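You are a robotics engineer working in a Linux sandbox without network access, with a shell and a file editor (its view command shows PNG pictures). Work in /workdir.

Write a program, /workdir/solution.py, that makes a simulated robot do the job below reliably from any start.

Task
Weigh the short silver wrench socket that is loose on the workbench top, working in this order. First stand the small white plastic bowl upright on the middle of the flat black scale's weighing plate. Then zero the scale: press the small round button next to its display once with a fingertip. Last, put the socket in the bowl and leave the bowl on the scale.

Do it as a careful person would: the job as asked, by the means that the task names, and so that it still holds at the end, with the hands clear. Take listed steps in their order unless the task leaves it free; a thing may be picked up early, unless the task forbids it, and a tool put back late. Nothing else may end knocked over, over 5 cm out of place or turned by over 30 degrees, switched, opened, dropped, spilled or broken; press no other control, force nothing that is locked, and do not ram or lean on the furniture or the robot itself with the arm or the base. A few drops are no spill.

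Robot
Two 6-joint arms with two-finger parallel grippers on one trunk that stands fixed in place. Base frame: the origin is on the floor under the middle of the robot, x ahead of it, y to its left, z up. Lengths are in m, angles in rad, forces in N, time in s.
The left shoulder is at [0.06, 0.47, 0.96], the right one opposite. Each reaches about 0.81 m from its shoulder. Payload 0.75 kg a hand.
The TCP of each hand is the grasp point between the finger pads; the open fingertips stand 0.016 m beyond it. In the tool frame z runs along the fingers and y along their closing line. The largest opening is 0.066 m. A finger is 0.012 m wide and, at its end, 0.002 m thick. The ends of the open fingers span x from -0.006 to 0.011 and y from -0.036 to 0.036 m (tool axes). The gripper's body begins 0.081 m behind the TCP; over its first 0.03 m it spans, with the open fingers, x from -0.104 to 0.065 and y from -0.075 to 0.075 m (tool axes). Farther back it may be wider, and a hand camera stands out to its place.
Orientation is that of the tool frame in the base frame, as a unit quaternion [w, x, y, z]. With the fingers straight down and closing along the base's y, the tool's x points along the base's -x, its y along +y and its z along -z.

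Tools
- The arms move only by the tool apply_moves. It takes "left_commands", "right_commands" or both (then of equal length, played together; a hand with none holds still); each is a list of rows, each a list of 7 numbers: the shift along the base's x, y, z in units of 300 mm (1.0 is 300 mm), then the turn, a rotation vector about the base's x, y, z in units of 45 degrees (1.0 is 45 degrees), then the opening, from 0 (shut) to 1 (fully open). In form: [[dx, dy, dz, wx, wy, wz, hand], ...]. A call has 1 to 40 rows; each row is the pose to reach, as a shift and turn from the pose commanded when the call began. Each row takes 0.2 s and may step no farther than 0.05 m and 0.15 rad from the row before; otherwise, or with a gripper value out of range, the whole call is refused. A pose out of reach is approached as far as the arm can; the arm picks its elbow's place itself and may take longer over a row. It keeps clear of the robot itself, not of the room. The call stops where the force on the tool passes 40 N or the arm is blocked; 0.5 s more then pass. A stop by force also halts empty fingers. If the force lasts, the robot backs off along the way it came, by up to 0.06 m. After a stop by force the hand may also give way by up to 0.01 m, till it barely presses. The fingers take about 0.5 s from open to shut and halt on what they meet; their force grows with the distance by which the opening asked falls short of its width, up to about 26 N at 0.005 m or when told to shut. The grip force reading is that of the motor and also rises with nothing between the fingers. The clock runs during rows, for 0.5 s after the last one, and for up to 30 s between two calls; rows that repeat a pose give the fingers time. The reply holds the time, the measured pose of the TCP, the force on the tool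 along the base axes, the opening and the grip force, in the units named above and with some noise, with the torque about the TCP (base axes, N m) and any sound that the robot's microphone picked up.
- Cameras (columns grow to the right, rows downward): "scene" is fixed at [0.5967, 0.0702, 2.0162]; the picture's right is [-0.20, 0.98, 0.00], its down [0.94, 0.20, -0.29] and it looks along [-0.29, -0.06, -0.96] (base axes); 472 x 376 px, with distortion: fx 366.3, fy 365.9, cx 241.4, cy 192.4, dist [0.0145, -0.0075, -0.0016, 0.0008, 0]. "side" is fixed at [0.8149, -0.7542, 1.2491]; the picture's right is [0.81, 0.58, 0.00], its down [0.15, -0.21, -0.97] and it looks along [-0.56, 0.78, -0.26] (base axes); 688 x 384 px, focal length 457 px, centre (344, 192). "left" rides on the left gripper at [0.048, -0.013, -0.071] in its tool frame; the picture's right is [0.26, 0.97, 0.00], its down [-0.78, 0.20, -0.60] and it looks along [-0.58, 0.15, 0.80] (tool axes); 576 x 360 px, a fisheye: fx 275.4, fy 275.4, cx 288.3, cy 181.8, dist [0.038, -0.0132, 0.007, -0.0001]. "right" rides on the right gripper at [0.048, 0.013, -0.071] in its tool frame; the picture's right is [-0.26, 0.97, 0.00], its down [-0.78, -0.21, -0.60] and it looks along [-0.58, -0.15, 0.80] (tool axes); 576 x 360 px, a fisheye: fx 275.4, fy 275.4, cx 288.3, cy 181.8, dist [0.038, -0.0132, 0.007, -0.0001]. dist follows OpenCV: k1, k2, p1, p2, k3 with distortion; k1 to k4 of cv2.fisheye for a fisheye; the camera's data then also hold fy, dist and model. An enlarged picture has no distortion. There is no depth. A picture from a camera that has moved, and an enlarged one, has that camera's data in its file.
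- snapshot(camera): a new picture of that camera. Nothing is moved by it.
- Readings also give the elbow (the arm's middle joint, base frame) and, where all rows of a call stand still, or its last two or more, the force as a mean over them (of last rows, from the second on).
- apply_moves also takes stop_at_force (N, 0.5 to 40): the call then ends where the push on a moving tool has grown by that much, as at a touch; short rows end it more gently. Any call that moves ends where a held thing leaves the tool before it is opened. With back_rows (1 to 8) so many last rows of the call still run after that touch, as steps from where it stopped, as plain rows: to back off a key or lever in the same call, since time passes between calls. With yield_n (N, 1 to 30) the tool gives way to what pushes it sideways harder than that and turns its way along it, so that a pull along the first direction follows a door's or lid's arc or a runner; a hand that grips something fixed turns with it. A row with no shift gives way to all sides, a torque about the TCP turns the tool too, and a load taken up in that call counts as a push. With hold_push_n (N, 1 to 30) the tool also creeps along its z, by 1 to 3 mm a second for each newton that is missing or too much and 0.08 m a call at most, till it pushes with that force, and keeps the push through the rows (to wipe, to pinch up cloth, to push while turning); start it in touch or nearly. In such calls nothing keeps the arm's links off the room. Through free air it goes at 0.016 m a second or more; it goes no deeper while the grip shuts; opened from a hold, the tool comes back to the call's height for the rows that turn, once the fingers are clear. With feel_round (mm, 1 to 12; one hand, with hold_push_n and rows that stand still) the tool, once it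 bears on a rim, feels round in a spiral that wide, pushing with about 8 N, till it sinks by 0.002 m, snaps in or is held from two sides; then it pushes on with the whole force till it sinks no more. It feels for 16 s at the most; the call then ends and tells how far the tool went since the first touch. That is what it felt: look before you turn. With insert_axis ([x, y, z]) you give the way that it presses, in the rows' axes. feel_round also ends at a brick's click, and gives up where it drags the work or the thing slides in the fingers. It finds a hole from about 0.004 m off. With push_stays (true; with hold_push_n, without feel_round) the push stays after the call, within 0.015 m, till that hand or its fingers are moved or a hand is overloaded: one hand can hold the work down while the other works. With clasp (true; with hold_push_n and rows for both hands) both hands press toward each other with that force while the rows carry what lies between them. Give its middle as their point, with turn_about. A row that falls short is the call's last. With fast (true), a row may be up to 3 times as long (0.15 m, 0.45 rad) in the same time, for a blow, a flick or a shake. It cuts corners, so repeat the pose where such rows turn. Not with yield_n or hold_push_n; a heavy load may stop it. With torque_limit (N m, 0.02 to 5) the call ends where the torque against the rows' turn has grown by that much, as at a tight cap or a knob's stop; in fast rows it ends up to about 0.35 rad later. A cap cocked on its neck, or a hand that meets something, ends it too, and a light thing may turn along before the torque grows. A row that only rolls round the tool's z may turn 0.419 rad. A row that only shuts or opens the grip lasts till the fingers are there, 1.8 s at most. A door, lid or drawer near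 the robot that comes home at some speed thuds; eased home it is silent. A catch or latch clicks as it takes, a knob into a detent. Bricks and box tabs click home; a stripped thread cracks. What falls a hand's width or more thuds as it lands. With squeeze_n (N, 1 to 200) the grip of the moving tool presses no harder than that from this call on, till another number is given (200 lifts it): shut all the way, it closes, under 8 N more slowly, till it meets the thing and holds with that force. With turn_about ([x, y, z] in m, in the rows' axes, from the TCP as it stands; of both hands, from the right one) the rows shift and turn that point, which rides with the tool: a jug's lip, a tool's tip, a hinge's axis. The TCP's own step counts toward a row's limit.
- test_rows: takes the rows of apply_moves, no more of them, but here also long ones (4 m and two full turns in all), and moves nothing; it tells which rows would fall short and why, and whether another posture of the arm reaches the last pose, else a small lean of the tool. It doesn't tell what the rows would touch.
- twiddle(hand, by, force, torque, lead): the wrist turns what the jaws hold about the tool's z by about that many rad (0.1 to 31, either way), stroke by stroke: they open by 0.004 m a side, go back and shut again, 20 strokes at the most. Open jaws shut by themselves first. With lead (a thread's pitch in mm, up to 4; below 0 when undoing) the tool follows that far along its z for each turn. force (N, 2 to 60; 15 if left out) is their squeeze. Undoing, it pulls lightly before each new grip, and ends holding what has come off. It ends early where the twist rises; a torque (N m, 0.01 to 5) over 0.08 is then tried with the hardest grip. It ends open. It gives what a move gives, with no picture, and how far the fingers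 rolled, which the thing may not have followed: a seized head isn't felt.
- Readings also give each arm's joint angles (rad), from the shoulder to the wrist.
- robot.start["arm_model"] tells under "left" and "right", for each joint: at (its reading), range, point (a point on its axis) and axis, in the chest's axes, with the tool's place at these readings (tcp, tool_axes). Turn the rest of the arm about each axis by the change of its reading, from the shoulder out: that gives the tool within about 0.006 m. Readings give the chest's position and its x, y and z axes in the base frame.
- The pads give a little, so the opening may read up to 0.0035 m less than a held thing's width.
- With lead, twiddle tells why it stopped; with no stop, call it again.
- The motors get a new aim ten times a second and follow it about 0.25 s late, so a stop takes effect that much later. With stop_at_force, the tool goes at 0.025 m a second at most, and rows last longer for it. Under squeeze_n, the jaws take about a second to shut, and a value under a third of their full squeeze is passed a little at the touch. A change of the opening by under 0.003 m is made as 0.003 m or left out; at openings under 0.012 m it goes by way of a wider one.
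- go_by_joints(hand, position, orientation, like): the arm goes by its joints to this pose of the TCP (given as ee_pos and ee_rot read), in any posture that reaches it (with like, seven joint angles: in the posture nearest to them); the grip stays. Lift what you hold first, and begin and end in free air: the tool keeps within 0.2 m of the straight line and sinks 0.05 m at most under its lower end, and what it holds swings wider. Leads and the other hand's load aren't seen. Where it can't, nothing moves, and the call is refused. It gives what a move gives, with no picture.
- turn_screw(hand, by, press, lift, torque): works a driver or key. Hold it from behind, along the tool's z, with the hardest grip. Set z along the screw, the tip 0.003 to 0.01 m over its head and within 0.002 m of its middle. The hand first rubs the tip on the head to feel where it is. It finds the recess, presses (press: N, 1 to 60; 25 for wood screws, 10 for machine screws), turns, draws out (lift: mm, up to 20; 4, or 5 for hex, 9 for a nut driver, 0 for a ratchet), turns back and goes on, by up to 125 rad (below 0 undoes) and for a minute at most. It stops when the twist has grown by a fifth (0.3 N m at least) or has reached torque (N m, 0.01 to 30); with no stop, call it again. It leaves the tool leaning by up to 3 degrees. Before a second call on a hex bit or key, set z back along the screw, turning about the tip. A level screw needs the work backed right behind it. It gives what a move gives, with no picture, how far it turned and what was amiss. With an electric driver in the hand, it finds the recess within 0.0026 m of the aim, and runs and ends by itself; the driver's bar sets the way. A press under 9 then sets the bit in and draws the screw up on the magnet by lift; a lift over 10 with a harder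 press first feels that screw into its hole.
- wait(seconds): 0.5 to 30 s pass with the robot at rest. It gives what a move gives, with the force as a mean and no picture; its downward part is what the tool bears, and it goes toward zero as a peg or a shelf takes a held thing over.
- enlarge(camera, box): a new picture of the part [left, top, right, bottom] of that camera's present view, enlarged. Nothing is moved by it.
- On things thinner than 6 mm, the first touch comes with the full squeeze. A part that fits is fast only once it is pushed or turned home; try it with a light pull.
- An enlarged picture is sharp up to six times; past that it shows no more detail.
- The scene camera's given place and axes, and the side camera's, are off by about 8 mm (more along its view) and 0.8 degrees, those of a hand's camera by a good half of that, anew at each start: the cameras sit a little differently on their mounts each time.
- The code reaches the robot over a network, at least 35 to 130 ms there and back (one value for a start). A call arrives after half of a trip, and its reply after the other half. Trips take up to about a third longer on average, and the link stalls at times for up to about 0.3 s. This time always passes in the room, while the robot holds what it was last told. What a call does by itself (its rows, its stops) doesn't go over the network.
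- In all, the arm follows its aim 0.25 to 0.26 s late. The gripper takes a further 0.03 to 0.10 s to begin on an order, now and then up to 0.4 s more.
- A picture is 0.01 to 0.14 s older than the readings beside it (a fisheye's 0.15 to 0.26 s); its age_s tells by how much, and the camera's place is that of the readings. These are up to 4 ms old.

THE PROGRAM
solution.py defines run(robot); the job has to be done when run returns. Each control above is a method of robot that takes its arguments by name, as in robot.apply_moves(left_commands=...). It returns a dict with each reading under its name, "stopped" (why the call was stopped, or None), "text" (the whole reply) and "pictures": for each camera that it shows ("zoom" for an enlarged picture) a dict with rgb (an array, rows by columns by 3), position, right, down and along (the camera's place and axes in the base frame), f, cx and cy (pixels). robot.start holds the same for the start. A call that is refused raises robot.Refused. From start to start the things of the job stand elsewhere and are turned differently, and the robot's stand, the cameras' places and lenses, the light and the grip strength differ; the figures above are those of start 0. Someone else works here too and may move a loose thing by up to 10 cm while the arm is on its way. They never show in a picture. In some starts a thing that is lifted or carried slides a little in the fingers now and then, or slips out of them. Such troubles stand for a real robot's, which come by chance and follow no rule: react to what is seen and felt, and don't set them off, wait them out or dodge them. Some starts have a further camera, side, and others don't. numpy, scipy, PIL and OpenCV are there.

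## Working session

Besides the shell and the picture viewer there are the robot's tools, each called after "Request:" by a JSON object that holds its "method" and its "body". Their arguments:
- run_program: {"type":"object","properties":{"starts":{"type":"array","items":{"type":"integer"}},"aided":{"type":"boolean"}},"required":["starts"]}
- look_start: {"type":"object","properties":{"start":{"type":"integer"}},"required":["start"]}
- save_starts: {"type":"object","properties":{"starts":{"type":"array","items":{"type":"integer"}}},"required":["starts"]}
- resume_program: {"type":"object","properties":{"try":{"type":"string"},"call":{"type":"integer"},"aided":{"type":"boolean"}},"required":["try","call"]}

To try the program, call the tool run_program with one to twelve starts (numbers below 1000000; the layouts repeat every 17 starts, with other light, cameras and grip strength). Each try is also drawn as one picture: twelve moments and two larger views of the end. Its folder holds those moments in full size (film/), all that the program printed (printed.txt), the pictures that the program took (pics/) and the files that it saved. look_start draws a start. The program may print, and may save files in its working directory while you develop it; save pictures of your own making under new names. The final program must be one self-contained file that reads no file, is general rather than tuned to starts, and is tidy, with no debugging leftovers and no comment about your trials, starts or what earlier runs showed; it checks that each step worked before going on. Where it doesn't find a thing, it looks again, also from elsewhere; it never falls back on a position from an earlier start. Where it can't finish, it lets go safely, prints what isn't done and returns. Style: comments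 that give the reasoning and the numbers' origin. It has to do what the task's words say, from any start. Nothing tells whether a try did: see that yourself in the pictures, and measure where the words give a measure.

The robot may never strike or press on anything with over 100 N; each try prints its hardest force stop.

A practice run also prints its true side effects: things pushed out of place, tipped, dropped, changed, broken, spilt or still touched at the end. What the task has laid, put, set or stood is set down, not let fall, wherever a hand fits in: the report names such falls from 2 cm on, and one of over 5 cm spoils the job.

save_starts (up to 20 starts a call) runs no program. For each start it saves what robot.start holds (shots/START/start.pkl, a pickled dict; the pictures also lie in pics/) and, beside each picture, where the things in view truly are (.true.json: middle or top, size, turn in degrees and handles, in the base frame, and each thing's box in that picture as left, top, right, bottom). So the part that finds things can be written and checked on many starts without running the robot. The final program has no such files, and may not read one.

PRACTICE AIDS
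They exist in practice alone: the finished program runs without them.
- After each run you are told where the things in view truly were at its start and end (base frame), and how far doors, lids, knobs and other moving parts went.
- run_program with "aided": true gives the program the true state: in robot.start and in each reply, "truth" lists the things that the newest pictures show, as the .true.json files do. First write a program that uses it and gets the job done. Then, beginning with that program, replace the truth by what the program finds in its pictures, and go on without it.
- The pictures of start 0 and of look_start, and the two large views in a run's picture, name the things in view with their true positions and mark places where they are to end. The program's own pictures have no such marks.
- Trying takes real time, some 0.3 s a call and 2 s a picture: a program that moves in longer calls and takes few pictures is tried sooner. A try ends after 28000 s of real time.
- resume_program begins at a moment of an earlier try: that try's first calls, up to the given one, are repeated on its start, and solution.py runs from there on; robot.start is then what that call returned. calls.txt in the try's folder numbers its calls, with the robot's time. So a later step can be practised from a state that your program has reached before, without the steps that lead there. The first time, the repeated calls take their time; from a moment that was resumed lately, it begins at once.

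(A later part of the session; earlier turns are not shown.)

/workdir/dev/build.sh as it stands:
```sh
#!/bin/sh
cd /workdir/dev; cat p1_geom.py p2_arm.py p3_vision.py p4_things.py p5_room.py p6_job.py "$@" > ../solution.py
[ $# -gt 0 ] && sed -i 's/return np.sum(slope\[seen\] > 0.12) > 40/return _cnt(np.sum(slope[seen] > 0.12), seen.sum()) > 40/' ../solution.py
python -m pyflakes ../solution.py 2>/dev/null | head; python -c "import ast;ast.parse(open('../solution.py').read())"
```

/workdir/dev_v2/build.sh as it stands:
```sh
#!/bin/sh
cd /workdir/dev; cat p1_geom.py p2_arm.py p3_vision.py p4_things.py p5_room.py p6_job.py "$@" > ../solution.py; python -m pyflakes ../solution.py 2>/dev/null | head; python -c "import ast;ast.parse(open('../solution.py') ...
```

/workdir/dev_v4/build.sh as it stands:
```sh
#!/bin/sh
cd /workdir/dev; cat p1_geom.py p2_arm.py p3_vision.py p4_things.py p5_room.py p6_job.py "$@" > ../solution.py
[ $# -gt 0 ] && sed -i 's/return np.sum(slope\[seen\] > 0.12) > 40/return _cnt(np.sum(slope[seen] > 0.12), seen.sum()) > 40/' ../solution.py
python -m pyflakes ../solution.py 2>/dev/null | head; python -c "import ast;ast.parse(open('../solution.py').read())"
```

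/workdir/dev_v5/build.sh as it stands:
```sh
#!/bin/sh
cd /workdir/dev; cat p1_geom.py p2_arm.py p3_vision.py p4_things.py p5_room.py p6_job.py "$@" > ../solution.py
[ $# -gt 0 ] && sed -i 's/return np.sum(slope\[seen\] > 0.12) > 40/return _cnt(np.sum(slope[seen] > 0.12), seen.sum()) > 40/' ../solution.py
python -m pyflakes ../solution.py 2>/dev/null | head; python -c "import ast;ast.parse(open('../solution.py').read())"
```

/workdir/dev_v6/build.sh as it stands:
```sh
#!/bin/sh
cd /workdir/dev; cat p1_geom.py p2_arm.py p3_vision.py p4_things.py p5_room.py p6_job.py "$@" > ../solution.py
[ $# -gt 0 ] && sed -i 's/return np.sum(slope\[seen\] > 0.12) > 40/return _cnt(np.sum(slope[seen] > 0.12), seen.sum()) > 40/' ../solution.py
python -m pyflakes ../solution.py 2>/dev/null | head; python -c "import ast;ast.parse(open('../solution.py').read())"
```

```bash
cd /workdir/dev; ./build.sh; mkdir -p ../dev_v7; cp p*.py ../dev_v7/; cp ../solution.py ../solution_final2.py; awk 'length>110' ../solution.py; diff ../solution_final1.py ../solution.py
```

```text
302c302
<     def rise(self, height, step=0.012):
---
>     def rise(self, height, step=0.012, aside=0.0):
304c304
<         self.move(self.above(self.to_true(self.forward(self.aim)), height), step)
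---
>         self.move(self.above(self.to_true(self.forward(self.aim)).shifted(aside), height), step)
881c881,882
<         The grain makes a difference of 10 grey levels, a socket on light wood one of 40."""
---
>         The grain makes a difference of 10 grey levels, a socket on light wood one of 40.
>         The display's changing figures are left out."""
884a886
>         seen &= np.any(np.abs(self.scale.local(points) - DISPLAY)[..., :2] > DISPLAY_HALF + 0.005, axis=2)
926a929,934
>     def outward(self, point):
>         """The level shift that takes a fallen socket out from under the bowl's flaring wall,
>         to where it can be lifted straight up; none for one that stands free."""
>         out = np.zeros(3) if self.bowl is None else (point - self.bowl.p) * [1, 1, 0]
>         return unit(out) * max(0.0, RIM + 0.04 - flat(out))
> 
1133c1141
<             thing = thing or self.sweep(hand, kinds)
---
>             thing = thing or self.sweep(hand, kinds[0])
1138,1144c1146,1153
<     def sweep(self, hand, kinds):
<         """Leaning by 30 degrees, a hand's camera looks straight down at half a metre of bench."""
<         room, thing = self.room, None
<         for heading in -np.sign(hand.shoulder[1]) * degrees(5, 55, 25):
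<             spot = hand.shoulder + 0.5 * rot_z(heading)[:, 0]
<             hand.travel(Pose([*spot[:2], room.bench + CADDY_HANDLE + 0.05], leaning(heading, 0.5)))
<             view = room.cover_bowl(hand.view(), kinds[0], 0.04)
---
>     def sweep(self, hand, kind):
>         """With the hand leaning by 30 degrees and rolled by 150, its camera looks straight down."""
>         room, thing, inward = self.room, None, -np.sign(hand.shoulder[1])
>         for heading in inward * degrees(-5, 55, 15):
>             spot = hand.shoulder + 0.52 * rot_z(heading)[:, 0]
>             R = leaning(heading, 0.5, 2.6 * inward)
>             hand.travel(Pose([*spot[:2], room.bench + CADDY_HANDLE + 0.04], R))
>             view = room.cover_bowl(hand.view(), kind, 0.02)
1146,1147c1155,1156
<                            for kind in kinds for place in room.likely(view, kind, spot, (0.2, 0.2)))
<             if thing is not None and thing.score > 0.75:    # nothing else vouches for it here
---
>                            for place in room.likely(view, kind, spot, (0.2, 0.2)))
>             if thing is not None and thing.score > 0.8:     # other round things score up to 0.7
1171c1180,1182
<         view = self.room.cover_bowl(hand.view(), kinds[0], 0.04)
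---
>         view = hand.view()
>         if kinds is SCALES:     # a socket that the hand can take stands before the bowl, if near it
>             self.room.cover_bowl(view, SCALE, 0.04)
1196c1207
<         hand.rise(0.03, 0.008)
---
>         hand.rise(0.03, 0.008, self.room.outward(hand.origin.p))
1339,1340c1350,1354
<         """The fingers close level and reach down the socket's sides by `overlap`."""
<         heading, points = bearing(socket.p - hand.shoulder), hand_points(hand.side, 0.05)
---
>         """The fingers close level and reach down the socket's sides by `overlap`. The line between
>         their tips must be clear too, or they would pinch the bowl's wall along with a socket beside it."""
>         between = TIP + np.outer(np.linspace(-0.025, 0.025, 13), [0, 1, 0])
>         points = np.vstack([hand_points(hand.side, 0.05), between])
>         heading = bearing(socket.p - hand.shoulder)
1466c1480
<                     hand.travel(hand.above(hand.origin, 0.02))
---
>                     hand.travel(hand.above(hand.origin.shifted(self.room.outward(hand.origin.p)), 0.02))
```

Request:
{"method": "run_program", "body": {"starts": [1015,1016,1017,1018,1019,1020,1021,1022,1023,1024,1025,1026]}}

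```text
start 1015: the program ran to its end; ended at 190 s after 130 calls; force stops 0; side effects: none; picture: runs/038_start1015/film.png
truly, at the start (base frame, m): plastic bowl middle [0.565, 0.082, 0.938], turned -174.0 degrees; parts scale pan top [0.538, -0.11, 0.918], turned -90.0 degrees; parts scale tare button middle [0.434, -0.165, 0.919], slid to -0.0 (shut 0.0, open 0.002); socket middle [0.632, -0.428, 0.92], turned -134.0 degrees; woodworking vise jaw middle [0.325, -0.37, 0.835], slid to 0.0 (shut -0.12, open 0.044); parts scale middle [0.52, -0.11, 0.909], turned -90.0 degrees; green mat middle [0.565, -0.41, 0.904], turned -90.0 degrees
truly, at the end (base frame, m): plastic bowl middle [0.538, -0.108, 0.956], turned 165.0 degrees; parts scale pan top [0.538, -0.11, 0.918], turned -90.0 degrees; parts scale tare button middle [0.434, -0.165, 0.919], slid to -0.0 (shut 0.0, open 0.002); socket middle [0.551, -0.1, 0.936], turned -105.0 degrees; woodworking vise jaw middle [0.325, -0.37, 0.835], slid to 0.0 (shut -0.12, open 0.044); pliers jaw middle [0.523, -0.623, 0.908], turned to 0.0 degrees (shut 0.0, open 28.0); green mat middle [0.565, -0.41, 0.904], turned -90.0 degrees; combination pliers middle [0.525, -0.643, 0.908], turned -8.0 degrees; woodworking vise handle middle [0.272, -0.374, 0.741], turned to 0.0 degrees (shut 0.0, open 360.0)
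truly, parts that move: parts scale tare button slides from 0 (shut) to 2 (open) mm: -0 at the start, -0 to 2 on the way, -0 at the end; woodworking vise jaw slides from -120 (shut) to 44 (open) mm: 0 at the start, 0 to 0 on the way, 0 at the end; pliers jaw turns from 0 (shut) to 28 (open) degrees: 0 at the start, 0 to 0 on the way, 0 at the end; woodworking vise handle turns from 0 (shut) to 360 (open) degrees: 0 at the start, 0 to 0 on the way, 0 at the end; right top bench drawer slides from 0 (shut) to 451 (open) mm: 0 at the start, 0 to 0 on the way, 0 at the end
Trouble: the bowl has been moved.
Trouble: the socket has been moved.
Done: the socket is in the bowl, on the scale that was zeroed with that bowl.

start 1016: the program ran to its end; ended at 116 s after 83 calls; force stops 0; side effects: none; picture: runs/038_start1016/film.png
truly, at the start (base frame, m): plastic bowl middle [0.546, 0.167, 0.938], turned -89.0 degrees; parts scale pan top [0.538, -0.01, 0.918], turned -90.0 degrees; parts scale tare button middle [0.434, -0.065, 0.919], slid to -0.0 (shut 0.0, open 0.002); socket middle [0.532, -0.201, 0.92], turned 145.0 degrees; parts scale middle [0.52, -0.01, 0.909], turned -90.0 degrees; woodworking vise jaw middle [0.325, -0.27, 0.835], slid to 0.0 (shut -0.12, open 0.044); green mat middle [0.565, -0.31, 0.904], turned -90.0 degrees
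truly, at the end (base frame, m): plastic bowl middle [0.532, -0.007, 0.956], turned -90.0 degrees; parts scale pan top [0.538, -0.01, 0.918], turned -90.0 degrees; parts scale tare button middle [0.434, -0.065, 0.919], slid to -0.0 (shut 0.0, open 0.002); socket middle [0.55, 0.012, 0.936], turned 162.0 degrees; pliers jaw middle [0.523, -0.523, 0.908], turned to 0.0 degrees (shut 0.0, open 28.0); combination pliers middle [0.525, -0.543, 0.908], turned -8.0 degrees; woodworking vise jaw middle [0.325, -0.27, 0.835], slid to 0.0 (shut -0.12, open 0.044); green mat middle [0.565, -0.31, 0.904], turned -90.0 degrees
truly, parts that move: parts scale tare button slides from 0 (shut) to 2 (open) mm: -0 at the start, -0 to 2 on the way, -0 at the end; woodworking vise jaw slides from -120 (shut) to 44 (open) mm: 0 at the start, 0 to 0 on the way, 0 at the end; pliers jaw turns from 0 (shut) to 28 (open) degrees: 0 at the start, 0 to 0 on the way, 0 at the end; right top bench drawer slides from 0 (shut) to 451 (open) mm: 0 at the start, 0 to 0 on the way, 0 at the end; woodworking vise handle turns from 0 (shut) to 360 (open) degrees: 0 at the start, 0 to 0 on the way, 0 at the end
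Done: the socket is in the bowl, on the scale that was zeroed with that bowl.

start 1017: the program ran to its end; ended at 203 s after 153 calls; force stops 0; side effects: none; picture: runs/038_start1017/film.png
truly, at the start (base frame, m): plastic bowl middle [0.485, 0.262, 0.938], turned 177.0 degrees; parts scale pan top [0.488, 0.09, 0.918], turned -90.0 degrees; parts scale tare button middle [0.384, 0.035, 0.919], slid to -0.0 (shut 0.0, open 0.002); socket middle [0.441, -0.161, 0.92], turned -47.0 degrees; combination pliers middle [0.475, -0.443, 0.908], turned -8.0 degrees; pliers jaw middle [0.473, -0.423, 0.908], turned to 0.0 degrees (shut 0.0, open 28.0); parts scale middle [0.47, 0.09, 0.909], turned -90.0 degrees; green mat middle [0.515, -0.21, 0.904], turned -90.0 degrees; sandpaper sheet middle [0.612, -0.627, 0.903], its own corners [[0.482, -0.541, 0.903], [0.622, -0.783, 0.903], [0.743, -0.713, 0.903], [0.603, -0.471, 0.903]], 100% lying open; wooden lath middle [0.63, -0.61, 0.913], turned -78.0 degrees; woodworking vise jaw middle [0.275, -0.17, 0.835], slid to 0.0 (shut -0.12, open 0.044)
truly, at the end (base frame, m): plastic bowl middle [0.486, 0.086, 0.956], turned 159.0 degrees; parts scale pan top [0.488, 0.09, 0.918], turned -90.0 degrees; parts scale tare button middle [0.384, 0.035, 0.919], slid to -0.0 (shut 0.0, open 0.002); socket middle [0.492, 0.083, 0.936], turned -79.0 degrees; combination pliers middle [0.475, -0.443, 0.908], turned -8.0 degrees; pliers jaw middle [0.473, -0.423, 0.908], turned to 0.0 degrees (shut 0.0, open 28.0); woodworking vise jaw middle [0.275, -0.17, 0.835], slid to 0.0 (shut -0.12, open 0.044); green mat middle [0.515, -0.21, 0.904], turned -90.0 degrees
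truly, parts that move: parts scale tare button slides from 0 (shut) to 2 (open) mm: -0 at the start, -0 to 2 on the way, -0 at the end; pliers jaw turns from 0 (shut) to 28 (open) degrees: 0 at the start, 0 to 0 on the way, 0 at the end; woodworking vise jaw slides from -120 (shut) to 44 (open) mm: 0 at the start, 0 to 0 on the way, 0 at the end; right top bench drawer slides from 0 (shut) to 451 (open) mm: 0 at the start, 0 to 0 on the way, 0 at the end; woodworking vise handle turns from 0 (shut) to 360 (open) degrees: 0 at the start, 0 to 0 on the way, 0 at the end
Trouble: the right hand has lost what it held.
Trouble: the right arm was stopped in row 7 (right hand): the held thing left the tool.
Done: the socket is in the bowl, on the scale that was zeroed with that bowl.

start 1018: the program ran to its end; ended at 150 s after 107 calls; force stops 0; side effects: none; picture: runs/038_start1018/film.png
truly, at the start (base frame, m): plastic bowl middle [0.396, 0.276, 0.938], turned -20.0 degrees; parts scale pan top [0.488, 0.09, 0.918], turned -90.0 degrees; parts scale tare button middle [0.384, 0.035, 0.919], slid to -0.0 (shut 0.0, open 0.002); socket middle [0.507, -0.205, 0.92], turned -168.0 degrees; combination pliers middle [0.475, -0.443, 0.908], turned -8.0 degrees; pliers jaw middle [0.473, -0.423, 0.908], turned to 0.0 degrees (shut 0.0, open 28.0); parts scale middle [0.47, 0.09, 0.909], turned -90.0 degrees; green mat middle [0.515, -0.21, 0.904], turned -90.0 degrees; sandpaper sheet middle [0.612, -0.627, 0.903], its own corners [[0.482, -0.541, 0.903], [0.622, -0.783, 0.903], [0.743, -0.713, 0.903], [0.603, -0.471, 0.903]], 100% lying open; wooden lath middle [0.63, -0.61, 0.913], turned -78.0 degrees; woodworking vise jaw middle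 [0.275, -0.17, 0.835], slid to 0.0 (shut -0.12, open 0.044)
truly, at the end (base frame, m): plastic bowl middle [0.489, 0.093, 0.956], turned -35.0 degrees; parts scale pan top [0.488, 0.09, 0.918], turned -90.0 degrees; parts scale tare button middle [0.384, 0.035, 0.919], slid to -0.0 (shut 0.0, open 0.002); socket middle [0.492, 0.089, 0.936], turned 157.0 degrees; combination pliers middle [0.475, -0.443, 0.908], turned -8.0 degrees; pliers jaw middle [0.473, -0.423, 0.908], turned to 0.0 degrees (shut 0.0, open 28.0); woodworking vise jaw middle [0.275, -0.17, 0.835], slid to 0.0 (shut -0.12, open 0.044); green mat middle [0.515, -0.21, 0.904], turned -90.0 degrees
truly, parts that move: parts scale tare button slides from 0 (shut) to 2 (open) mm: -0 at the start, -0 to 2 on the way, -0 at the end; pliers jaw turns from 0 (shut) to 28 (open) degrees: 0 at the start, 0 to 0 on the way, 0 at the end; woodworking vise jaw slides from -120 (shut) to 44 (open) mm: 0 at the start, 0 to 0 on the way, 0 at the end; right top bench drawer slides from 0 (shut) to 451 (open) mm: 0 at the start, 0 to 0 on the way, 0 at the end; woodworking vise handle turns from 0 (shut) to 360 (open) degrees: 0 at the start, 0 to 0 on the way, 0 at the end
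Done: the socket is in the bowl, on the scale that was zeroed with that bowl.

start 1019: the program ran to its end; ended at 150 s after 113 calls; force stops 0; side effects: socket was let fall 2 cm into its place; picture: runs/038_start1019/film.png
truly, at the start (base frame, m): plastic bowl middle [0.54, 0.166, 0.938], turned -84.0 degrees; parts scale pan top [0.588, -0.01, 0.918], turned -90.0 degrees; parts scale tare button middle [0.484, -0.065, 0.919], slid to -0.0 (shut 0.0, open 0.002); socket middle [0.576, -0.328, 0.92], turned -111.0 degrees; woodworking vise jaw middle [0.375, -0.27, 0.835], slid to 0.0 (shut -0.12, open 0.044); parts scale middle [0.57, -0.01, 0.909], turned -90.0 degrees; green mat middle [0.615, -0.31, 0.904], turned -90.0 degrees; woodworking vise handle middle [0.322, -0.274, 0.741], turned to 0.0 degrees (shut 0.0, open 360.0)
truly, at the end (base frame, m): plastic bowl middle [0.592, -0.008, 0.956], turned -88.0 degrees; parts scale pan top [0.588, -0.01, 0.918], turned -90.0 degrees; parts scale tare button middle [0.484, -0.065, 0.919], slid to -0.0 (shut 0.0, open 0.002); socket middle [0.6, 0.006, 0.935], turned -52.0 degrees; woodworking vise jaw middle [0.375, -0.27, 0.835], slid to 0.0 (shut -0.12, open 0.044); pliers jaw middle [0.573, -0.523, 0.908], turned to 0.0 degrees (shut 0.0, open 28.0); combination pliers middle [0.575, -0.543, 0.908], turned -8.0 degrees
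truly, parts that move: parts scale tare button slides from 0 (shut) to 2 (open) mm: -0 at the start, -0 to 2 on the way, -0 at the end; woodworking vise jaw slides from -120 (shut) to 44 (open) mm: 0 at the start, 0 to 0 on the way, 0 at the end; woodworking vise handle turns from 0 (shut) to 360 (open) degrees: 0 at the start, 0 to 0 on the way, 0 at the end; pliers jaw turns from 0 (shut) to 28 (open) degrees: 0 at the start, 0 to 0 on the way, 0 at the end; right top bench drawer slides from 0 (shut) to 451 (open) mm: 0 at the start, 0 to 0 on the way, 0 at the end
Trouble: the right arm was stopped in row 11 (right hand): the held thing left the tool.
Done: the socket is in the bowl, on the scale that was zeroed with that bowl.

start 1020: the program ran to its end; ended at 107 s after 82 calls; force stops 0; side effects: none; picture: runs/038_start1020/film.png
truly, at the start (base frame, m): plastic bowl middle [0.417, 0.069, 0.938], turned -72.0 degrees; parts scale pan top [0.488, -0.11, 0.918], turned -90.0 degrees; parts scale tare button middle [0.384, -0.165, 0.919], slid to -0.0 (shut 0.0, open 0.002); socket middle [0.533, -0.36, 0.92], turned 91.0 degrees; parts scale middle [0.47, -0.11, 0.909], turned -90.0 degrees; woodworking vise jaw middle [0.275, -0.37, 0.835], slid to 0.0 (shut -0.12, open 0.044); green mat middle [0.515, -0.41, 0.904], turned -90.0 degrees; ball-peen hammer middle [0.567, 0.425, 0.913], turned -6.0 degrees; woodworking vise handle middle [0.222, -0.374, 0.741], turned to 0.0 degrees (shut 0.0, open 360.0)
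truly, at the end (base frame, m): plastic bowl middle [0.491, -0.11, 0.956], turned -81.0 degrees; parts scale pan top [0.488, -0.11, 0.918], turned -90.0 degrees; parts scale tare button middle [0.384, -0.165, 0.919], slid to -0.0 (shut 0.0, open 0.002); socket middle [0.503, -0.102, 0.936], turned 126.0 degrees; woodworking vise jaw middle [0.275, -0.37, 0.835], slid to 0.0 (shut -0.12, open 0.044); pliers jaw middle [0.473, -0.623, 0.908], turned to 0.0 degrees (shut 0.0, open 28.0); green mat middle [0.515, -0.41, 0.904], turned -90.0 degrees; combination pliers middle [0.475, -0.643, 0.908], turned -8.0 degrees; woodworking vise handle middle [0.222, -0.374, 0.741], turned to 0.0 degrees (shut 0.0, open 360.0)
truly, parts that move: parts scale tare button slides from 0 (shut) to 2 (open) mm: -0 at the start, -0 to 2 on the way, -0 at the end; woodworking vise jaw slides from -120 (shut) to 44 (open) mm: 0 at the start, 0 to 0 on the way, 0 at the end; woodworking vise handle turns from 0 (shut) to 360 (open) degrees: 0 at the start, 0 to 0 on the way, 0 at the end; pliers jaw turns from 0 (shut) to 28 (open) degrees: 0 at the start, 0 to 0 on the way, 0 at the end; right top bench drawer slides from 0 (shut) to 451 (open) mm: 0 at the start, 0 to 0 on the way, 0 at the end
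Done: the socket is in the bowl, on the scale that was zeroed with that bowl.

start 1021: the program ran to its end; ended at 126 s after 95 calls; force stops 0; side effects: none; picture: runs/038_start1021/film.png
truly, at the start (base frame, m): plastic bowl middle [0.431, 0.132, 0.938], turned 100.0 degrees; parts scale pan top [0.488, -0.06, 0.918], turned -90.0 degrees; parts scale tare button middle [0.384, -0.115, 0.919], slid to -0.0 (shut 0.0, open 0.002); socket middle [0.532, -0.309, 0.92], turned 131.0 degrees; parts scale middle [0.47, -0.06, 0.909], turned -90.0 degrees; woodworking vise jaw middle [0.275, -0.32, 0.835], slid to 0.0 (shut -0.12, open 0.044); green mat middle [0.515, -0.36, 0.904], turned -90.0 degrees; woodworking vise handle middle [0.222, -0.324, 0.741], turned to 0.0 degrees (shut 0.0, open 360.0)
truly, at the end (base frame, m): plastic bowl middle [0.491, -0.062, 0.956], turned 82.0 degrees; parts scale pan top [0.488, -0.06, 0.918], turned -90.0 degrees; parts scale tare button middle [0.384, -0.115, 0.919], slid to -0.0 (shut 0.0, open 0.002); socket middle [0.503, -0.046, 0.936], turned 160.0 degrees; pliers jaw middle [0.473, -0.573, 0.908], turned to 0.0 degrees (shut 0.0, open 28.0); combination pliers middle [0.475, -0.593, 0.908], turned -8.0 degrees; woodworking vise jaw middle [0.275, -0.32, 0.835], slid to 0.0 (shut -0.12, open 0.044); green mat middle [0.515, -0.36, 0.904], turned -90.0 degrees; woodworking vise handle middle [0.222, -0.324, 0.741], turned to 0.0 degrees (shut 0.0, open 360.0)
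truly, parts that move: parts scale tare button slides from 0 (shut) to 2 (open) mm: -0 at the start, -0 to 2 on the way, -0 at the end; woodworking vise jaw slides from -120 (shut) to 44 (open) mm: 0 at the start, 0 to 0 on the way, 0 at the end; woodworking vise handle turns from 0 (shut) to 360 (open) degrees: 0 at the start, 0 to 0 on the way, 0 at the end; pliers jaw turns from 0 (shut) to 28 (open) degrees: 0 at the start, 0 to 0 on the way, 0 at the end; right top bench drawer slides from 0 (shut) to 451 (open) mm: 0 at the start, 0 to 0 on the way, 0 at the end
Trouble: the bowl is not where it was.
Done: the socket is in the bowl, on the scale that was zeroed with that bowl.

start 1022: the program ran to its end; ended at 151 s after 102 calls; force stops 0; side effects: none; picture: runs/038_start1022/film.png
truly, at the start (base frame, m): plastic bowl middle [0.464, 0.12, 0.938], turned -99.0 degrees; parts scale pan top [0.488, -0.06, 0.918], turned -90.0 degrees; parts scale tare button middle [0.384, -0.115, 0.919], slid to -0.0 (shut 0.0, open 0.002); socket middle [0.551, -0.286, 0.92], turned 62.0 degrees; parts scale middle [0.47, -0.06, 0.909], turned -90.0 degrees; woodworking vise jaw middle [0.275, -0.32, 0.835], slid to 0.0 (shut -0.12, open 0.044); green mat middle [0.515, -0.36, 0.904], turned -90.0 degrees
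truly, at the end (base frame, m): plastic bowl middle [0.487, -0.063, 0.956], turned -128.0 degrees; parts scale pan top [0.488, -0.06, 0.918], turned -90.0 degrees; parts scale tare button middle [0.384, -0.115, 0.919], slid to -0.0 (shut 0.0, open 0.002); socket middle [0.502, -0.05, 0.936], turned 86.0 degrees; pliers jaw middle [0.473, -0.573, 0.908], turned to 0.0 degrees (shut 0.0, open 28.0); combination pliers middle [0.475, -0.593, 0.908], turned -8.0 degrees; woodworking vise jaw middle [0.275, -0.32, 0.835], slid to 0.0 (shut -0.12, open 0.044); green mat middle [0.515, -0.36, 0.904], turned -90.0 degrees; woodworking vise handle middle [0.222, -0.324, 0.741], turned to 0.0 degrees (shut 0.0, open 360.0)
truly, parts that move: parts scale tare button slides from 0 (shut) to 2 (open) mm: -0 at the start, -0 to 2 on the way, -0 at the end; woodworking vise jaw slides from -120 (shut) to 44 (open) mm: 0 at the start, 0 to 0 on the way, 0 at the end; pliers jaw turns from 0 (shut) to 28 (open) degrees: 0 at the start, 0 to 0 on the way, 0 at the end; woodworking vise handle turns from 0 (shut) to 360 (open) degrees: 0 at the start, 0 to 0 on the way, 0 at the end; right top bench drawer slides from 0 (shut) to 451 (open) mm: 0 at the start, 0 to 0 on the way, 0 at the end
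Trouble: the bowl is not where it was.
Done: the socket is in the bowl, on the scale that was zeroed with that bowl.

start 1023: the program ran to its end; ended at 182 s after 118 calls; force stops 0; side effects: none; picture: runs/038_start1023/film.png
truly, at the start (base frame, m): plastic bowl middle [0.512, 0.129, 0.938], turned -105.0 degrees; parts scale pan top [0.588, -0.06, 0.918], turned -90.0 degrees; parts scale tare button middle [0.484, -0.115, 0.919], slid to -0.0 (shut 0.0, open 0.002); socket middle [0.661, -0.343, 0.92], turned -164.0 degrees; parts scale middle [0.57, -0.06, 0.909], turned -90.0 degrees; woodworking vise jaw middle [0.375, -0.32, 0.835], slid to 0.0 (shut -0.12, open 0.044)
truly, at the end (base frame, m): plastic bowl middle [0.585, -0.057, 0.956], turned -114.0 degrees; parts scale pan top [0.588, -0.06, 0.918], turned -90.0 degrees; parts scale tare button middle [0.484, -0.115, 0.919], slid to -0.0 (shut 0.0, open 0.002); socket middle [0.607, -0.041, 0.936], turned -137.0 degrees; woodworking vise jaw middle [0.375, -0.32, 0.835], slid to 0.0 (shut -0.12, open 0.044); pliers jaw middle [0.573, -0.573, 0.908], turned to 0.0 degrees (shut 0.0, open 28.0); combination pliers middle [0.575, -0.593, 0.908], turned -8.0 degrees; woodworking vise handle middle [0.322, -0.324, 0.741], turned to 0.0 degrees (shut 0.0, open 360.0); green mat middle [0.615, -0.36, 0.904], turned -90.0 degrees
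truly, parts that move: parts scale tare button slides from 0 (shut) to 2 (open) mm: -0 at the start, -0 to 2 on the way, -0 at the end; woodworking vise jaw slides from -120 (shut) to 44 (open) mm: 0 at the start, 0 to 0 on the way, 0 at the end; pliers jaw turns from 0 (shut) to 28 (open) degrees: 0 at the start, 0 to 0 on the way, 0 at the end; woodworking vise handle turns from 0 (shut) to 360 (open) degrees: 0 at the start, 0 to 0 on the way, 0 at the end; right top bench drawer slides from 0 (shut) to 451 (open) mm: 0 at the start, 0 to 0 on the way, 0 at the end
Trouble: the bowl is not where it was.
Done: the socket is in the bowl, on the scale that was zeroed with that bowl.

start 1024: the program ran to its end; ended at 175 s after 126 calls; force stops 0; side effects: none; picture: runs/038_start1024/film.png
truly, at the start (base frame, m): plastic bowl middle [0.461, 0.274, 0.938], turned -172.0 degrees; parts scale pan top [0.488, 0.09, 0.918], turned -90.0 degrees; parts scale tare button middle [0.384, 0.035, 0.919], slid to -0.0 (shut 0.0, open 0.002); socket middle [0.568, -0.161, 0.92], turned 19.0 degrees; combination pliers middle [0.475, -0.443, 0.908], turned -8.0 degrees; pliers jaw middle [0.473, -0.423, 0.908], turned to 0.0 degrees (shut 0.0, open 28.0); parts scale middle [0.47, 0.09, 0.909], turned -90.0 degrees; green mat middle [0.515, -0.21, 0.904], turned -90.0 degrees; sandpaper sheet middle [0.612, -0.627, 0.903], its own corners [[0.482, -0.541, 0.903], [0.622, -0.783, 0.903], [0.743, -0.713, 0.903], [0.603, -0.471, 0.903]], 100% lying open; wooden lath middle [0.63, -0.61, 0.913], turned -78.0 degrees; woodworking vise jaw middle [0.275, -0.17, 0.835], slid to 0.0 (shut -0.12, open 0.044)
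truly, at the end (base frame, m): plastic bowl middle [0.488, 0.086, 0.956], turned 176.0 degrees; parts scale pan top [0.488, 0.09, 0.918], turned -90.0 degrees; parts scale tare button middle [0.384, 0.035, 0.919], slid to -0.0 (shut 0.0, open 0.002); socket middle [0.496, 0.084, 0.936], turned 47.0 degrees; pliers jaw middle [0.473, -0.423, 0.908], turned to 0.0 degrees (shut 0.0, open 28.0); combination pliers middle [0.475, -0.443, 0.908], turned -8.0 degrees; woodworking vise jaw middle [0.275, -0.17, 0.835], slid to 0.0 (shut -0.12, open 0.044); green mat middle [0.515, -0.21, 0.904], turned -90.0 degrees
truly, parts that move: parts scale tare button slides from 0 (shut) to 2 (open) mm: -0 at the start, -0 to 2 on the way, -0 at the end; pliers jaw turns from 0 (shut) to 28 (open) degrees: 0 at the start, 0 to 0 on the way, 0 at the end; woodworking vise jaw slides from -120 (shut) to 44 (open) mm: 0 at the start, 0 to 0 on the way, 0 at the end; right top bench drawer slides from 0 (shut) to 451 (open) mm: 0 at the start, 0 to 0 on the way, 0 at the end; woodworking vise handle turns from 0 (shut) to 360 (open) degrees: 0 at the start, 0 to 0 on the way, 0 at the end
Trouble: the left arm was stopped in row 8 (left hand): the held thing left the tool.
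Done: the socket is in the bowl, on the scale that was zeroed with that bowl.

start 1025: the program ran to its end; ended at 169 s after 114 calls; force stops 0; side effects: none; picture: runs/038_start1025/film.png
truly, at the start (base frame, m): plastic bowl middle [0.477, 0.134, 0.938], turned 83.0 degrees; parts scale pan top [0.538, -0.06, 0.918], turned -90.0 degrees; parts scale tare button middle [0.434, -0.115, 0.919], slid to -0.0 (shut 0.0, open 0.002); socket middle [0.613, -0.349, 0.92], turned -170.0 degrees; parts scale middle [0.52, -0.06, 0.909], turned -90.0 degrees; woodworking vise jaw middle [0.325, -0.32, 0.835], slid to 0.0 (shut -0.12, open 0.044)
truly, at the end (base frame, m): plastic bowl middle [0.539, -0.057, 0.956], turned 72.0 degrees; parts scale pan top [0.538, -0.06, 0.918], turned -90.0 degrees; parts scale tare button middle [0.434, -0.115, 0.919], slid to -0.0 (shut 0.0, open 0.002); socket middle [0.555, -0.043, 0.936], turned -142.0 degrees; woodworking vise jaw middle [0.325, -0.32, 0.835], slid to 0.0 (shut -0.12, open 0.044); pliers jaw middle [0.523, -0.573, 0.908], turned to 0.0 degrees (shut 0.0, open 28.0); combination pliers middle [0.525, -0.593, 0.908], turned -8.0 degrees; green mat middle [0.565, -0.36, 0.904], turned -90.0 degrees; woodworking vise handle middle [0.272, -0.324, 0.741], turned to 0.0 degrees (shut 0.0, open 360.0)
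truly, parts that move: parts scale tare button slides from 0 (shut) to 2 (open) mm: -0 at the start, -0 to 2 on the way, -0 at the end; woodworking vise jaw slides from -120 (shut) to 44 (open) mm: 0 at the start, 0 to 0 on the way, 0 at the end; pliers jaw turns from 0 (shut) to 28 (open) degrees: 0 at the start, 0 to 0 on the way, 0 at the end; woodworking vise handle turns from 0 (shut) to 360 (open) degrees: 0 at the start, 0 to 0 on the way, 0 at the end; right top bench drawer slides from 0 (shut) to 451 (open) mm: 0 at the start, 0 to 0 on the way, 0 at the end
Trouble: the bowl has been moved.
Done: the socket is in the bowl, on the scale that was zeroed with that bowl.

start 1026: the program ran to its end; ended at 114 s after 85 calls; force stops 1, the hardest at 40 N; side effects: none; picture: runs/038_start1026/film.png
truly, at the start (base frame, m): plastic bowl middle [0.434, 0.258, 0.938], turned 94.0 degrees; parts scale pan top [0.488, 0.09, 0.918], turned -90.0 degrees; parts scale tare button middle [0.384, 0.035, 0.919], slid to -0.0 (shut 0.0, open 0.002); socket middle [0.474, -0.132, 0.92], turned 71.0 degrees; combination pliers middle [0.475, -0.443, 0.908], turned -8.0 degrees; pliers jaw middle [0.473, -0.423, 0.908], turned to 0.0 degrees (shut 0.0, open 28.0); parts scale middle [0.47, 0.09, 0.909], turned -90.0 degrees; green mat middle [0.515, -0.21, 0.904], turned -90.0 degrees; sandpaper sheet middle [0.612, -0.627, 0.903], its own corners [[0.482, -0.541, 0.903], [0.622, -0.783, 0.903], [0.743, -0.713, 0.903], [0.603, -0.471, 0.903]], 100% lying open; wooden lath middle [0.63, -0.61, 0.913], turned -78.0 degrees; woodworking vise jaw middle [0.275, -0.17, 0.835], slid to 0.0 (shut -0.12, open 0.044)
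truly, at the end (base frame, m): plastic bowl middle [0.492, 0.083, 0.956], turned 73.0 degrees; parts scale pan top [0.488, 0.09, 0.918], turned -90.0 degrees; parts scale tare button middle [0.384, 0.035, 0.919], slid to -0.0 (shut 0.0, open 0.002); socket middle [0.493, 0.081, 0.936], turned 81.0 degrees; pliers jaw middle [0.473, -0.423, 0.908], turned to 0.0 degrees (shut 0.0, open 28.0); combination pliers middle [0.475, -0.443, 0.908], turned -8.0 degrees; woodworking vise jaw middle [0.275, -0.17, 0.835], slid to 0.0 (shut -0.12, open 0.044); green mat middle [0.515, -0.21, 0.904], turned -90.0 degrees
truly, parts that move: parts scale tare button slides from 0 (shut) to 2 (open) mm: -0 at the start, -0 to 2 on the way, -0 at the end; pliers jaw turns from 0 (shut) to 28 (open) degrees: 0 at the start, 0 to 0 on the way, 0 at the end; woodworking vise jaw slides from -120 (shut) to 44 (open) mm: 0 at the start, 0 to 0 on the way, 0 at the end; woodworking vise handle turns from 0 (shut) to 360 (open) degrees: 0 at the start, 0 to 0 on the way, 0 at the end
Done: the socket is in the bowl, on the scale that was zeroed with that bowl.
```

```bash
cd /workdir; cmp solution.py solution_final2.py && echo same; wc -l solution.py; ls -d runs/038_start*; for d in runs/038_start*; do ls $d/pics/*_zoom.png | tail -1; done; cat mont.py
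```

```text
same
1511 solution.py
runs/038_start1015
runs/038_start1016
runs/038_start1017
runs/038_start1018
runs/038_start1019
runs/038_start1020
runs/038_start1021
runs/038_start1022
runs/038_start1023
runs/038_start1024
runs/038_start1025
runs/038_start1026
runs/038_start1015/pics/153_zoom.png
runs/038_start1016/pics/099_zoom.png
runs/038_start1017/pics/179_zoom.png
runs/038_start1018/pics/128_zoom.png
runs/038_start1019/pics/134_zoom.png
runs/038_start1020/pics/096_zoom.png
runs/038_start1021/pics/112_zoom.png
runs/038_start1022/pics/121_zoom.png
runs/038_start1023/pics/141_zoom.png
runs/038_start1024/pics/150_zoom.png
runs/038_start1025/pics/136_zoom.png
runs/038_start1026/pics/100_zoom.png
import cv2, numpy as np, sys
def mont(ims, cols, out=None, labels=None, scale=1):
    ims=[cv2.imread(i) if isinstance(i,str) else i for i in ims]
    ims=[cv2.cvtColor(i,cv2.COLOR_GRAY2BGR) if i.ndim==2 else i for i in ims]
    if scale!=1: ims=[cv2.resize(i,None,fx=scale,fy=scale,interpolation=cv2.INTER_AREA if scale<1 else cv2.INTER_CUBIC) for i in ims]
    h=max(i.shape[0] for i in ims); w=max(i.shape[1] for i in ims)
    rows=(len(ims)+cols-1)//cols
    M=np.zeros((rows*h,cols*w,3),np.uint8)
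    for k,i in enumerate(ims):
        r,c=divmod(k,cols); M[r*h:r*h+i.shape[0],c*w:c*w+i.shape[1]]=i
        if labels: cv2.putText(M,str(labels[k]),(c*w+3,r*h+14),0,0.45,(0,255,255),1)
    if out: cv2.imwrite(out,M)
    return M
if __name__=='__main__':
    cols=int(sys.argv[2]); sc=float(sys.argv[3]); f=sys.argv[4:]
    mont(f,cols,sys.argv[1],[x.split('/')[-3][-9:]+' '+x.split('/')[-1] if x.count('/')>=2 else x for x in f],sc)
```

```bash
cd /workdir; for d in runs/038_start*; do echo "== $d"; cat $d/printed.txt | tail -15; done
```

```text
== runs/038_start1015
Trouble: the bowl has been moved.
Trouble: the socket has been moved.
Done: the socket is in the bowl, on the scale that was zeroed with that bowl.
== runs/038_start1016
Done: the socket is in the bowl, on the scale that was zeroed with that bowl.
== runs/038_start1017
Trouble: the right hand has lost what it held.
Trouble: the right arm was stopped in row 7 (right hand): the held thing left the tool.
Done: the socket is in the bowl, on the scale that was zeroed with that bowl.
== runs/038_start1018
Done: the socket is in the bowl, on the scale that was zeroed with that bowl.
== runs/038_start1019
Trouble: the right arm was stopped in row 11 (right hand): the held thing left the tool.
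Done: the socket is in the bowl, on the scale that was zeroed with that bowl.
== runs/038_start1020
Done: the socket is in the bowl, on the scale that was zeroed with that bowl.
== runs/038_start1021
Trouble: the bowl is not where it was.
Done: the socket is in the bowl, on the scale that was zeroed with that bowl.
== runs/038_start1022
Trouble: the bowl is not where it was.
Done: the socket is in the bowl, on the scale that was zeroed with that bowl.
== runs/038_start1023
Trouble: the bowl is not where it was.
Done: the socket is in the bowl, on the scale that was zeroed with that bowl.
== runs/038_start1024
Trouble: the left arm was stopped in row 8 (left hand): the held thing left the tool.
Done: the socket is in the bowl, on the scale that was zeroed with that bowl.
== runs/038_start1025
Trouble: the bowl has been moved.
Done: the socket is in the bowl, on the scale that was zeroed with that bowl.
== runs/038_start1026
Done: the socket is in the bowl, on the scale that was zeroed with that bowl.
```

```bash
cd /workdir; python3 mont.py /workdir/m.png 4 0.6 $(for d in runs/038_start*; do ls $d/pics/*_zoom.png | tail -1; done); ls runs/038_start1026; grep -n -i "stop" runs/038_start1026/calls.txt | head -20; head -5 runs/038_start1026/calls.txt
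```

```text
calls.txt
film
film.png
pics
printed.txt
solution.py
1 3.2 s apply_moves
2 4.1 s go_by_joints
3 5.6 s apply_moves
4 6.5 s go_by_joints
5 6.6 s snapshot
```

View /workdir/m.png

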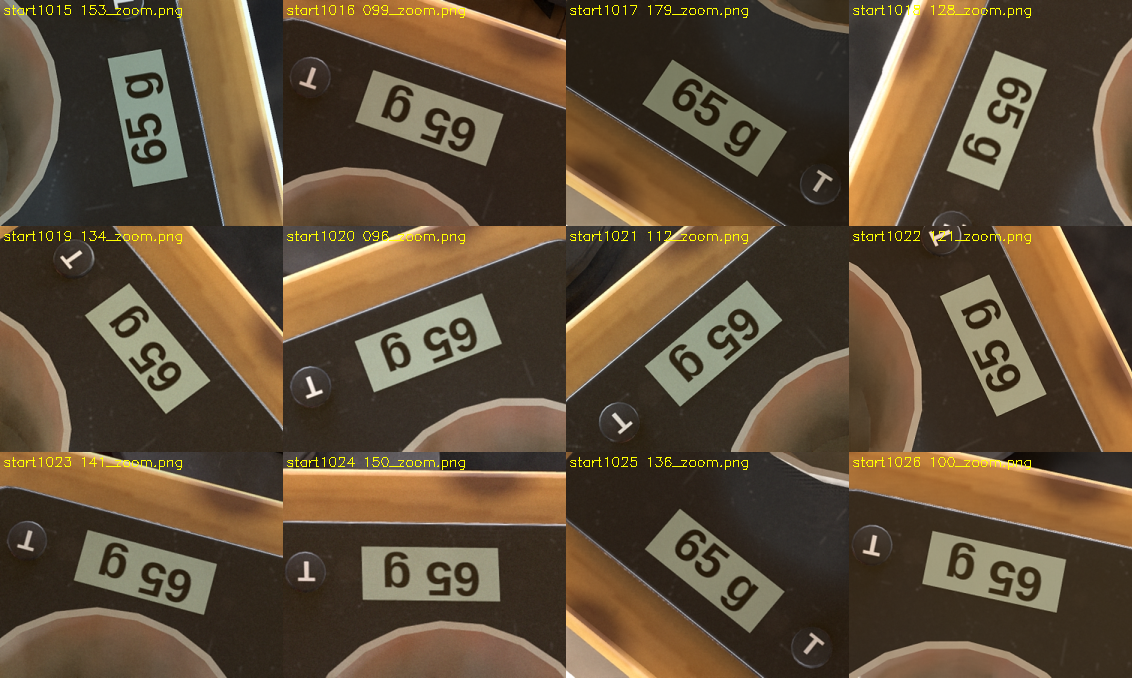

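View /workdir/runs/038_start1026/film.png

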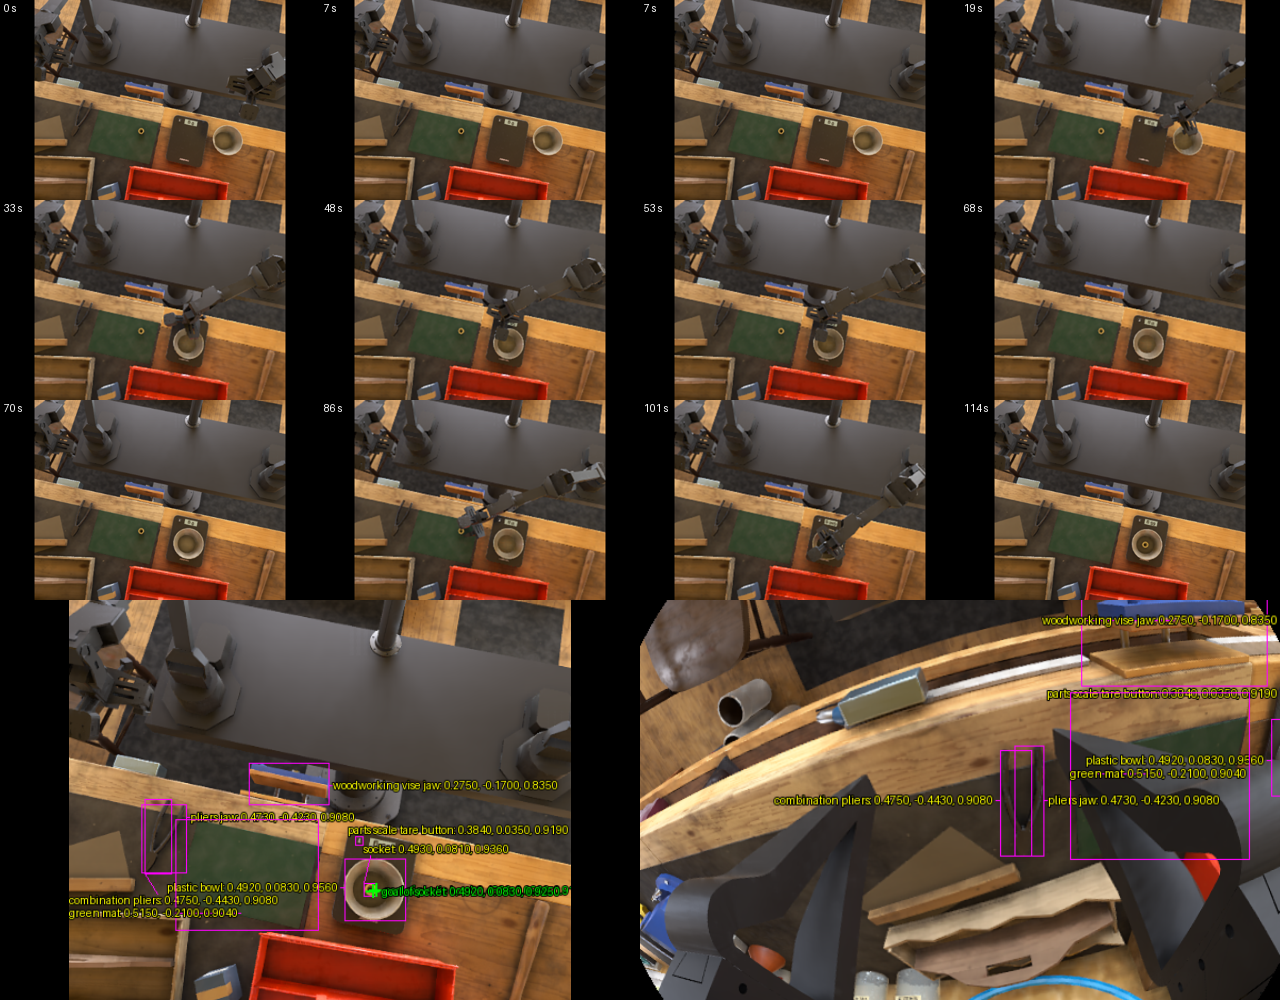

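```bash
cd /workdir; cat runs/038_start1026/calls.txt | tr '\n' ';' | cut -c1-4000; echo; grep -n -i -E "open\(|pickle|imwrite|truth|start [0-9]|trial|debug" solution.py | head -20; python3 -m py_compile solution.py && echo compiles; cmp solution.py runs/038_start1026/solution.py && echo "same as tried"
```

```text
1 3.2 s apply_moves;2 4.1 s go_by_joints;3 5.6 s apply_moves;4 6.5 s go_by_joints;5 6.6 s snapshot;6 7.0 s enlarge;7 7.1 s snapshot;8 7.3 s snapshot;9 7.6 s enlarge;10 7.8 s enlarge;11 11.9 s apply_moves;12 13.1 s wait;13 13.2 s snapshot;14 13.4 s enlarge;15 15.5 s apply_moves;16 16.6 s wait;17 16.8 s snapshot;18 19.3 s apply_moves;19 20.7 s apply_moves;20 22.7 s apply_moves;21 23.8 s wait;22 24.0 s snapshot;23 27.4 s apply_moves;24 28.5 s wait;25 28.6 s snapshot;26 28.9 s enlarge;27 29.1 s enlarge;28 31.0 s apply_moves;29 33.0 s apply_moves;30 34.2 s apply_moves;31 36.7 s apply_moves;32 41.7 s apply_moves;33 41.8 s enlarge;34 42.0 s enlarge;35 47.6 s apply_moves;36 47.8 s enlarge;37 49.0 s wait;38 49.1 s snapshot;39 49.4 s enlarge;40 51.3 s apply_moves;41 52.5 s wait;42 52.6 s snapshot;43 52.8 s enlarge;44 56.5 s apply_moves;45 59.0 s apply_moves;46 60.1 s wait;47 60.2 s snapshot;48 62.3 s apply_moves;49 67.7 s apply_moves;50 67.8 s enlarge;51 68.0 s enlarge;52 68.3 s enlarge;53 68.4 s snapshot;54 69.3 s enlarge;55 69.6 s enlarge;56 69.8 s enlarge;57 70.1 s enlarge;58 70.3 s snapshot;59 78.2 s apply_moves;60 79.3 s wait;61 79.5 s snapshot;62 79.8 s enlarge;63 81.6 s apply_moves;64 82.7 s wait;65 82.8 s snapshot;66 85.8 s apply_moves;67 87.0 s apply_moves;68 89.3 s apply_moves;69 90.0 s wait;70 90.1 s snapshot;71 94.1 s apply_moves;72 95.2 s wait;73 95.3 s snapshot;74 95.5 s enlarge;75 96.7 s wait;76 96.8 s snapshot;77 101.4 s apply_moves;78 103.7 s apply_moves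;79 104.7 s apply_moves;80 108.3 s apply_moves;81 113.2 s apply_moves;82 113.3 s enlarge;83 113.5 s enlarge;84 113.7 s enlarge;85 113.9 s enlarge;

compiles
same as tried
```

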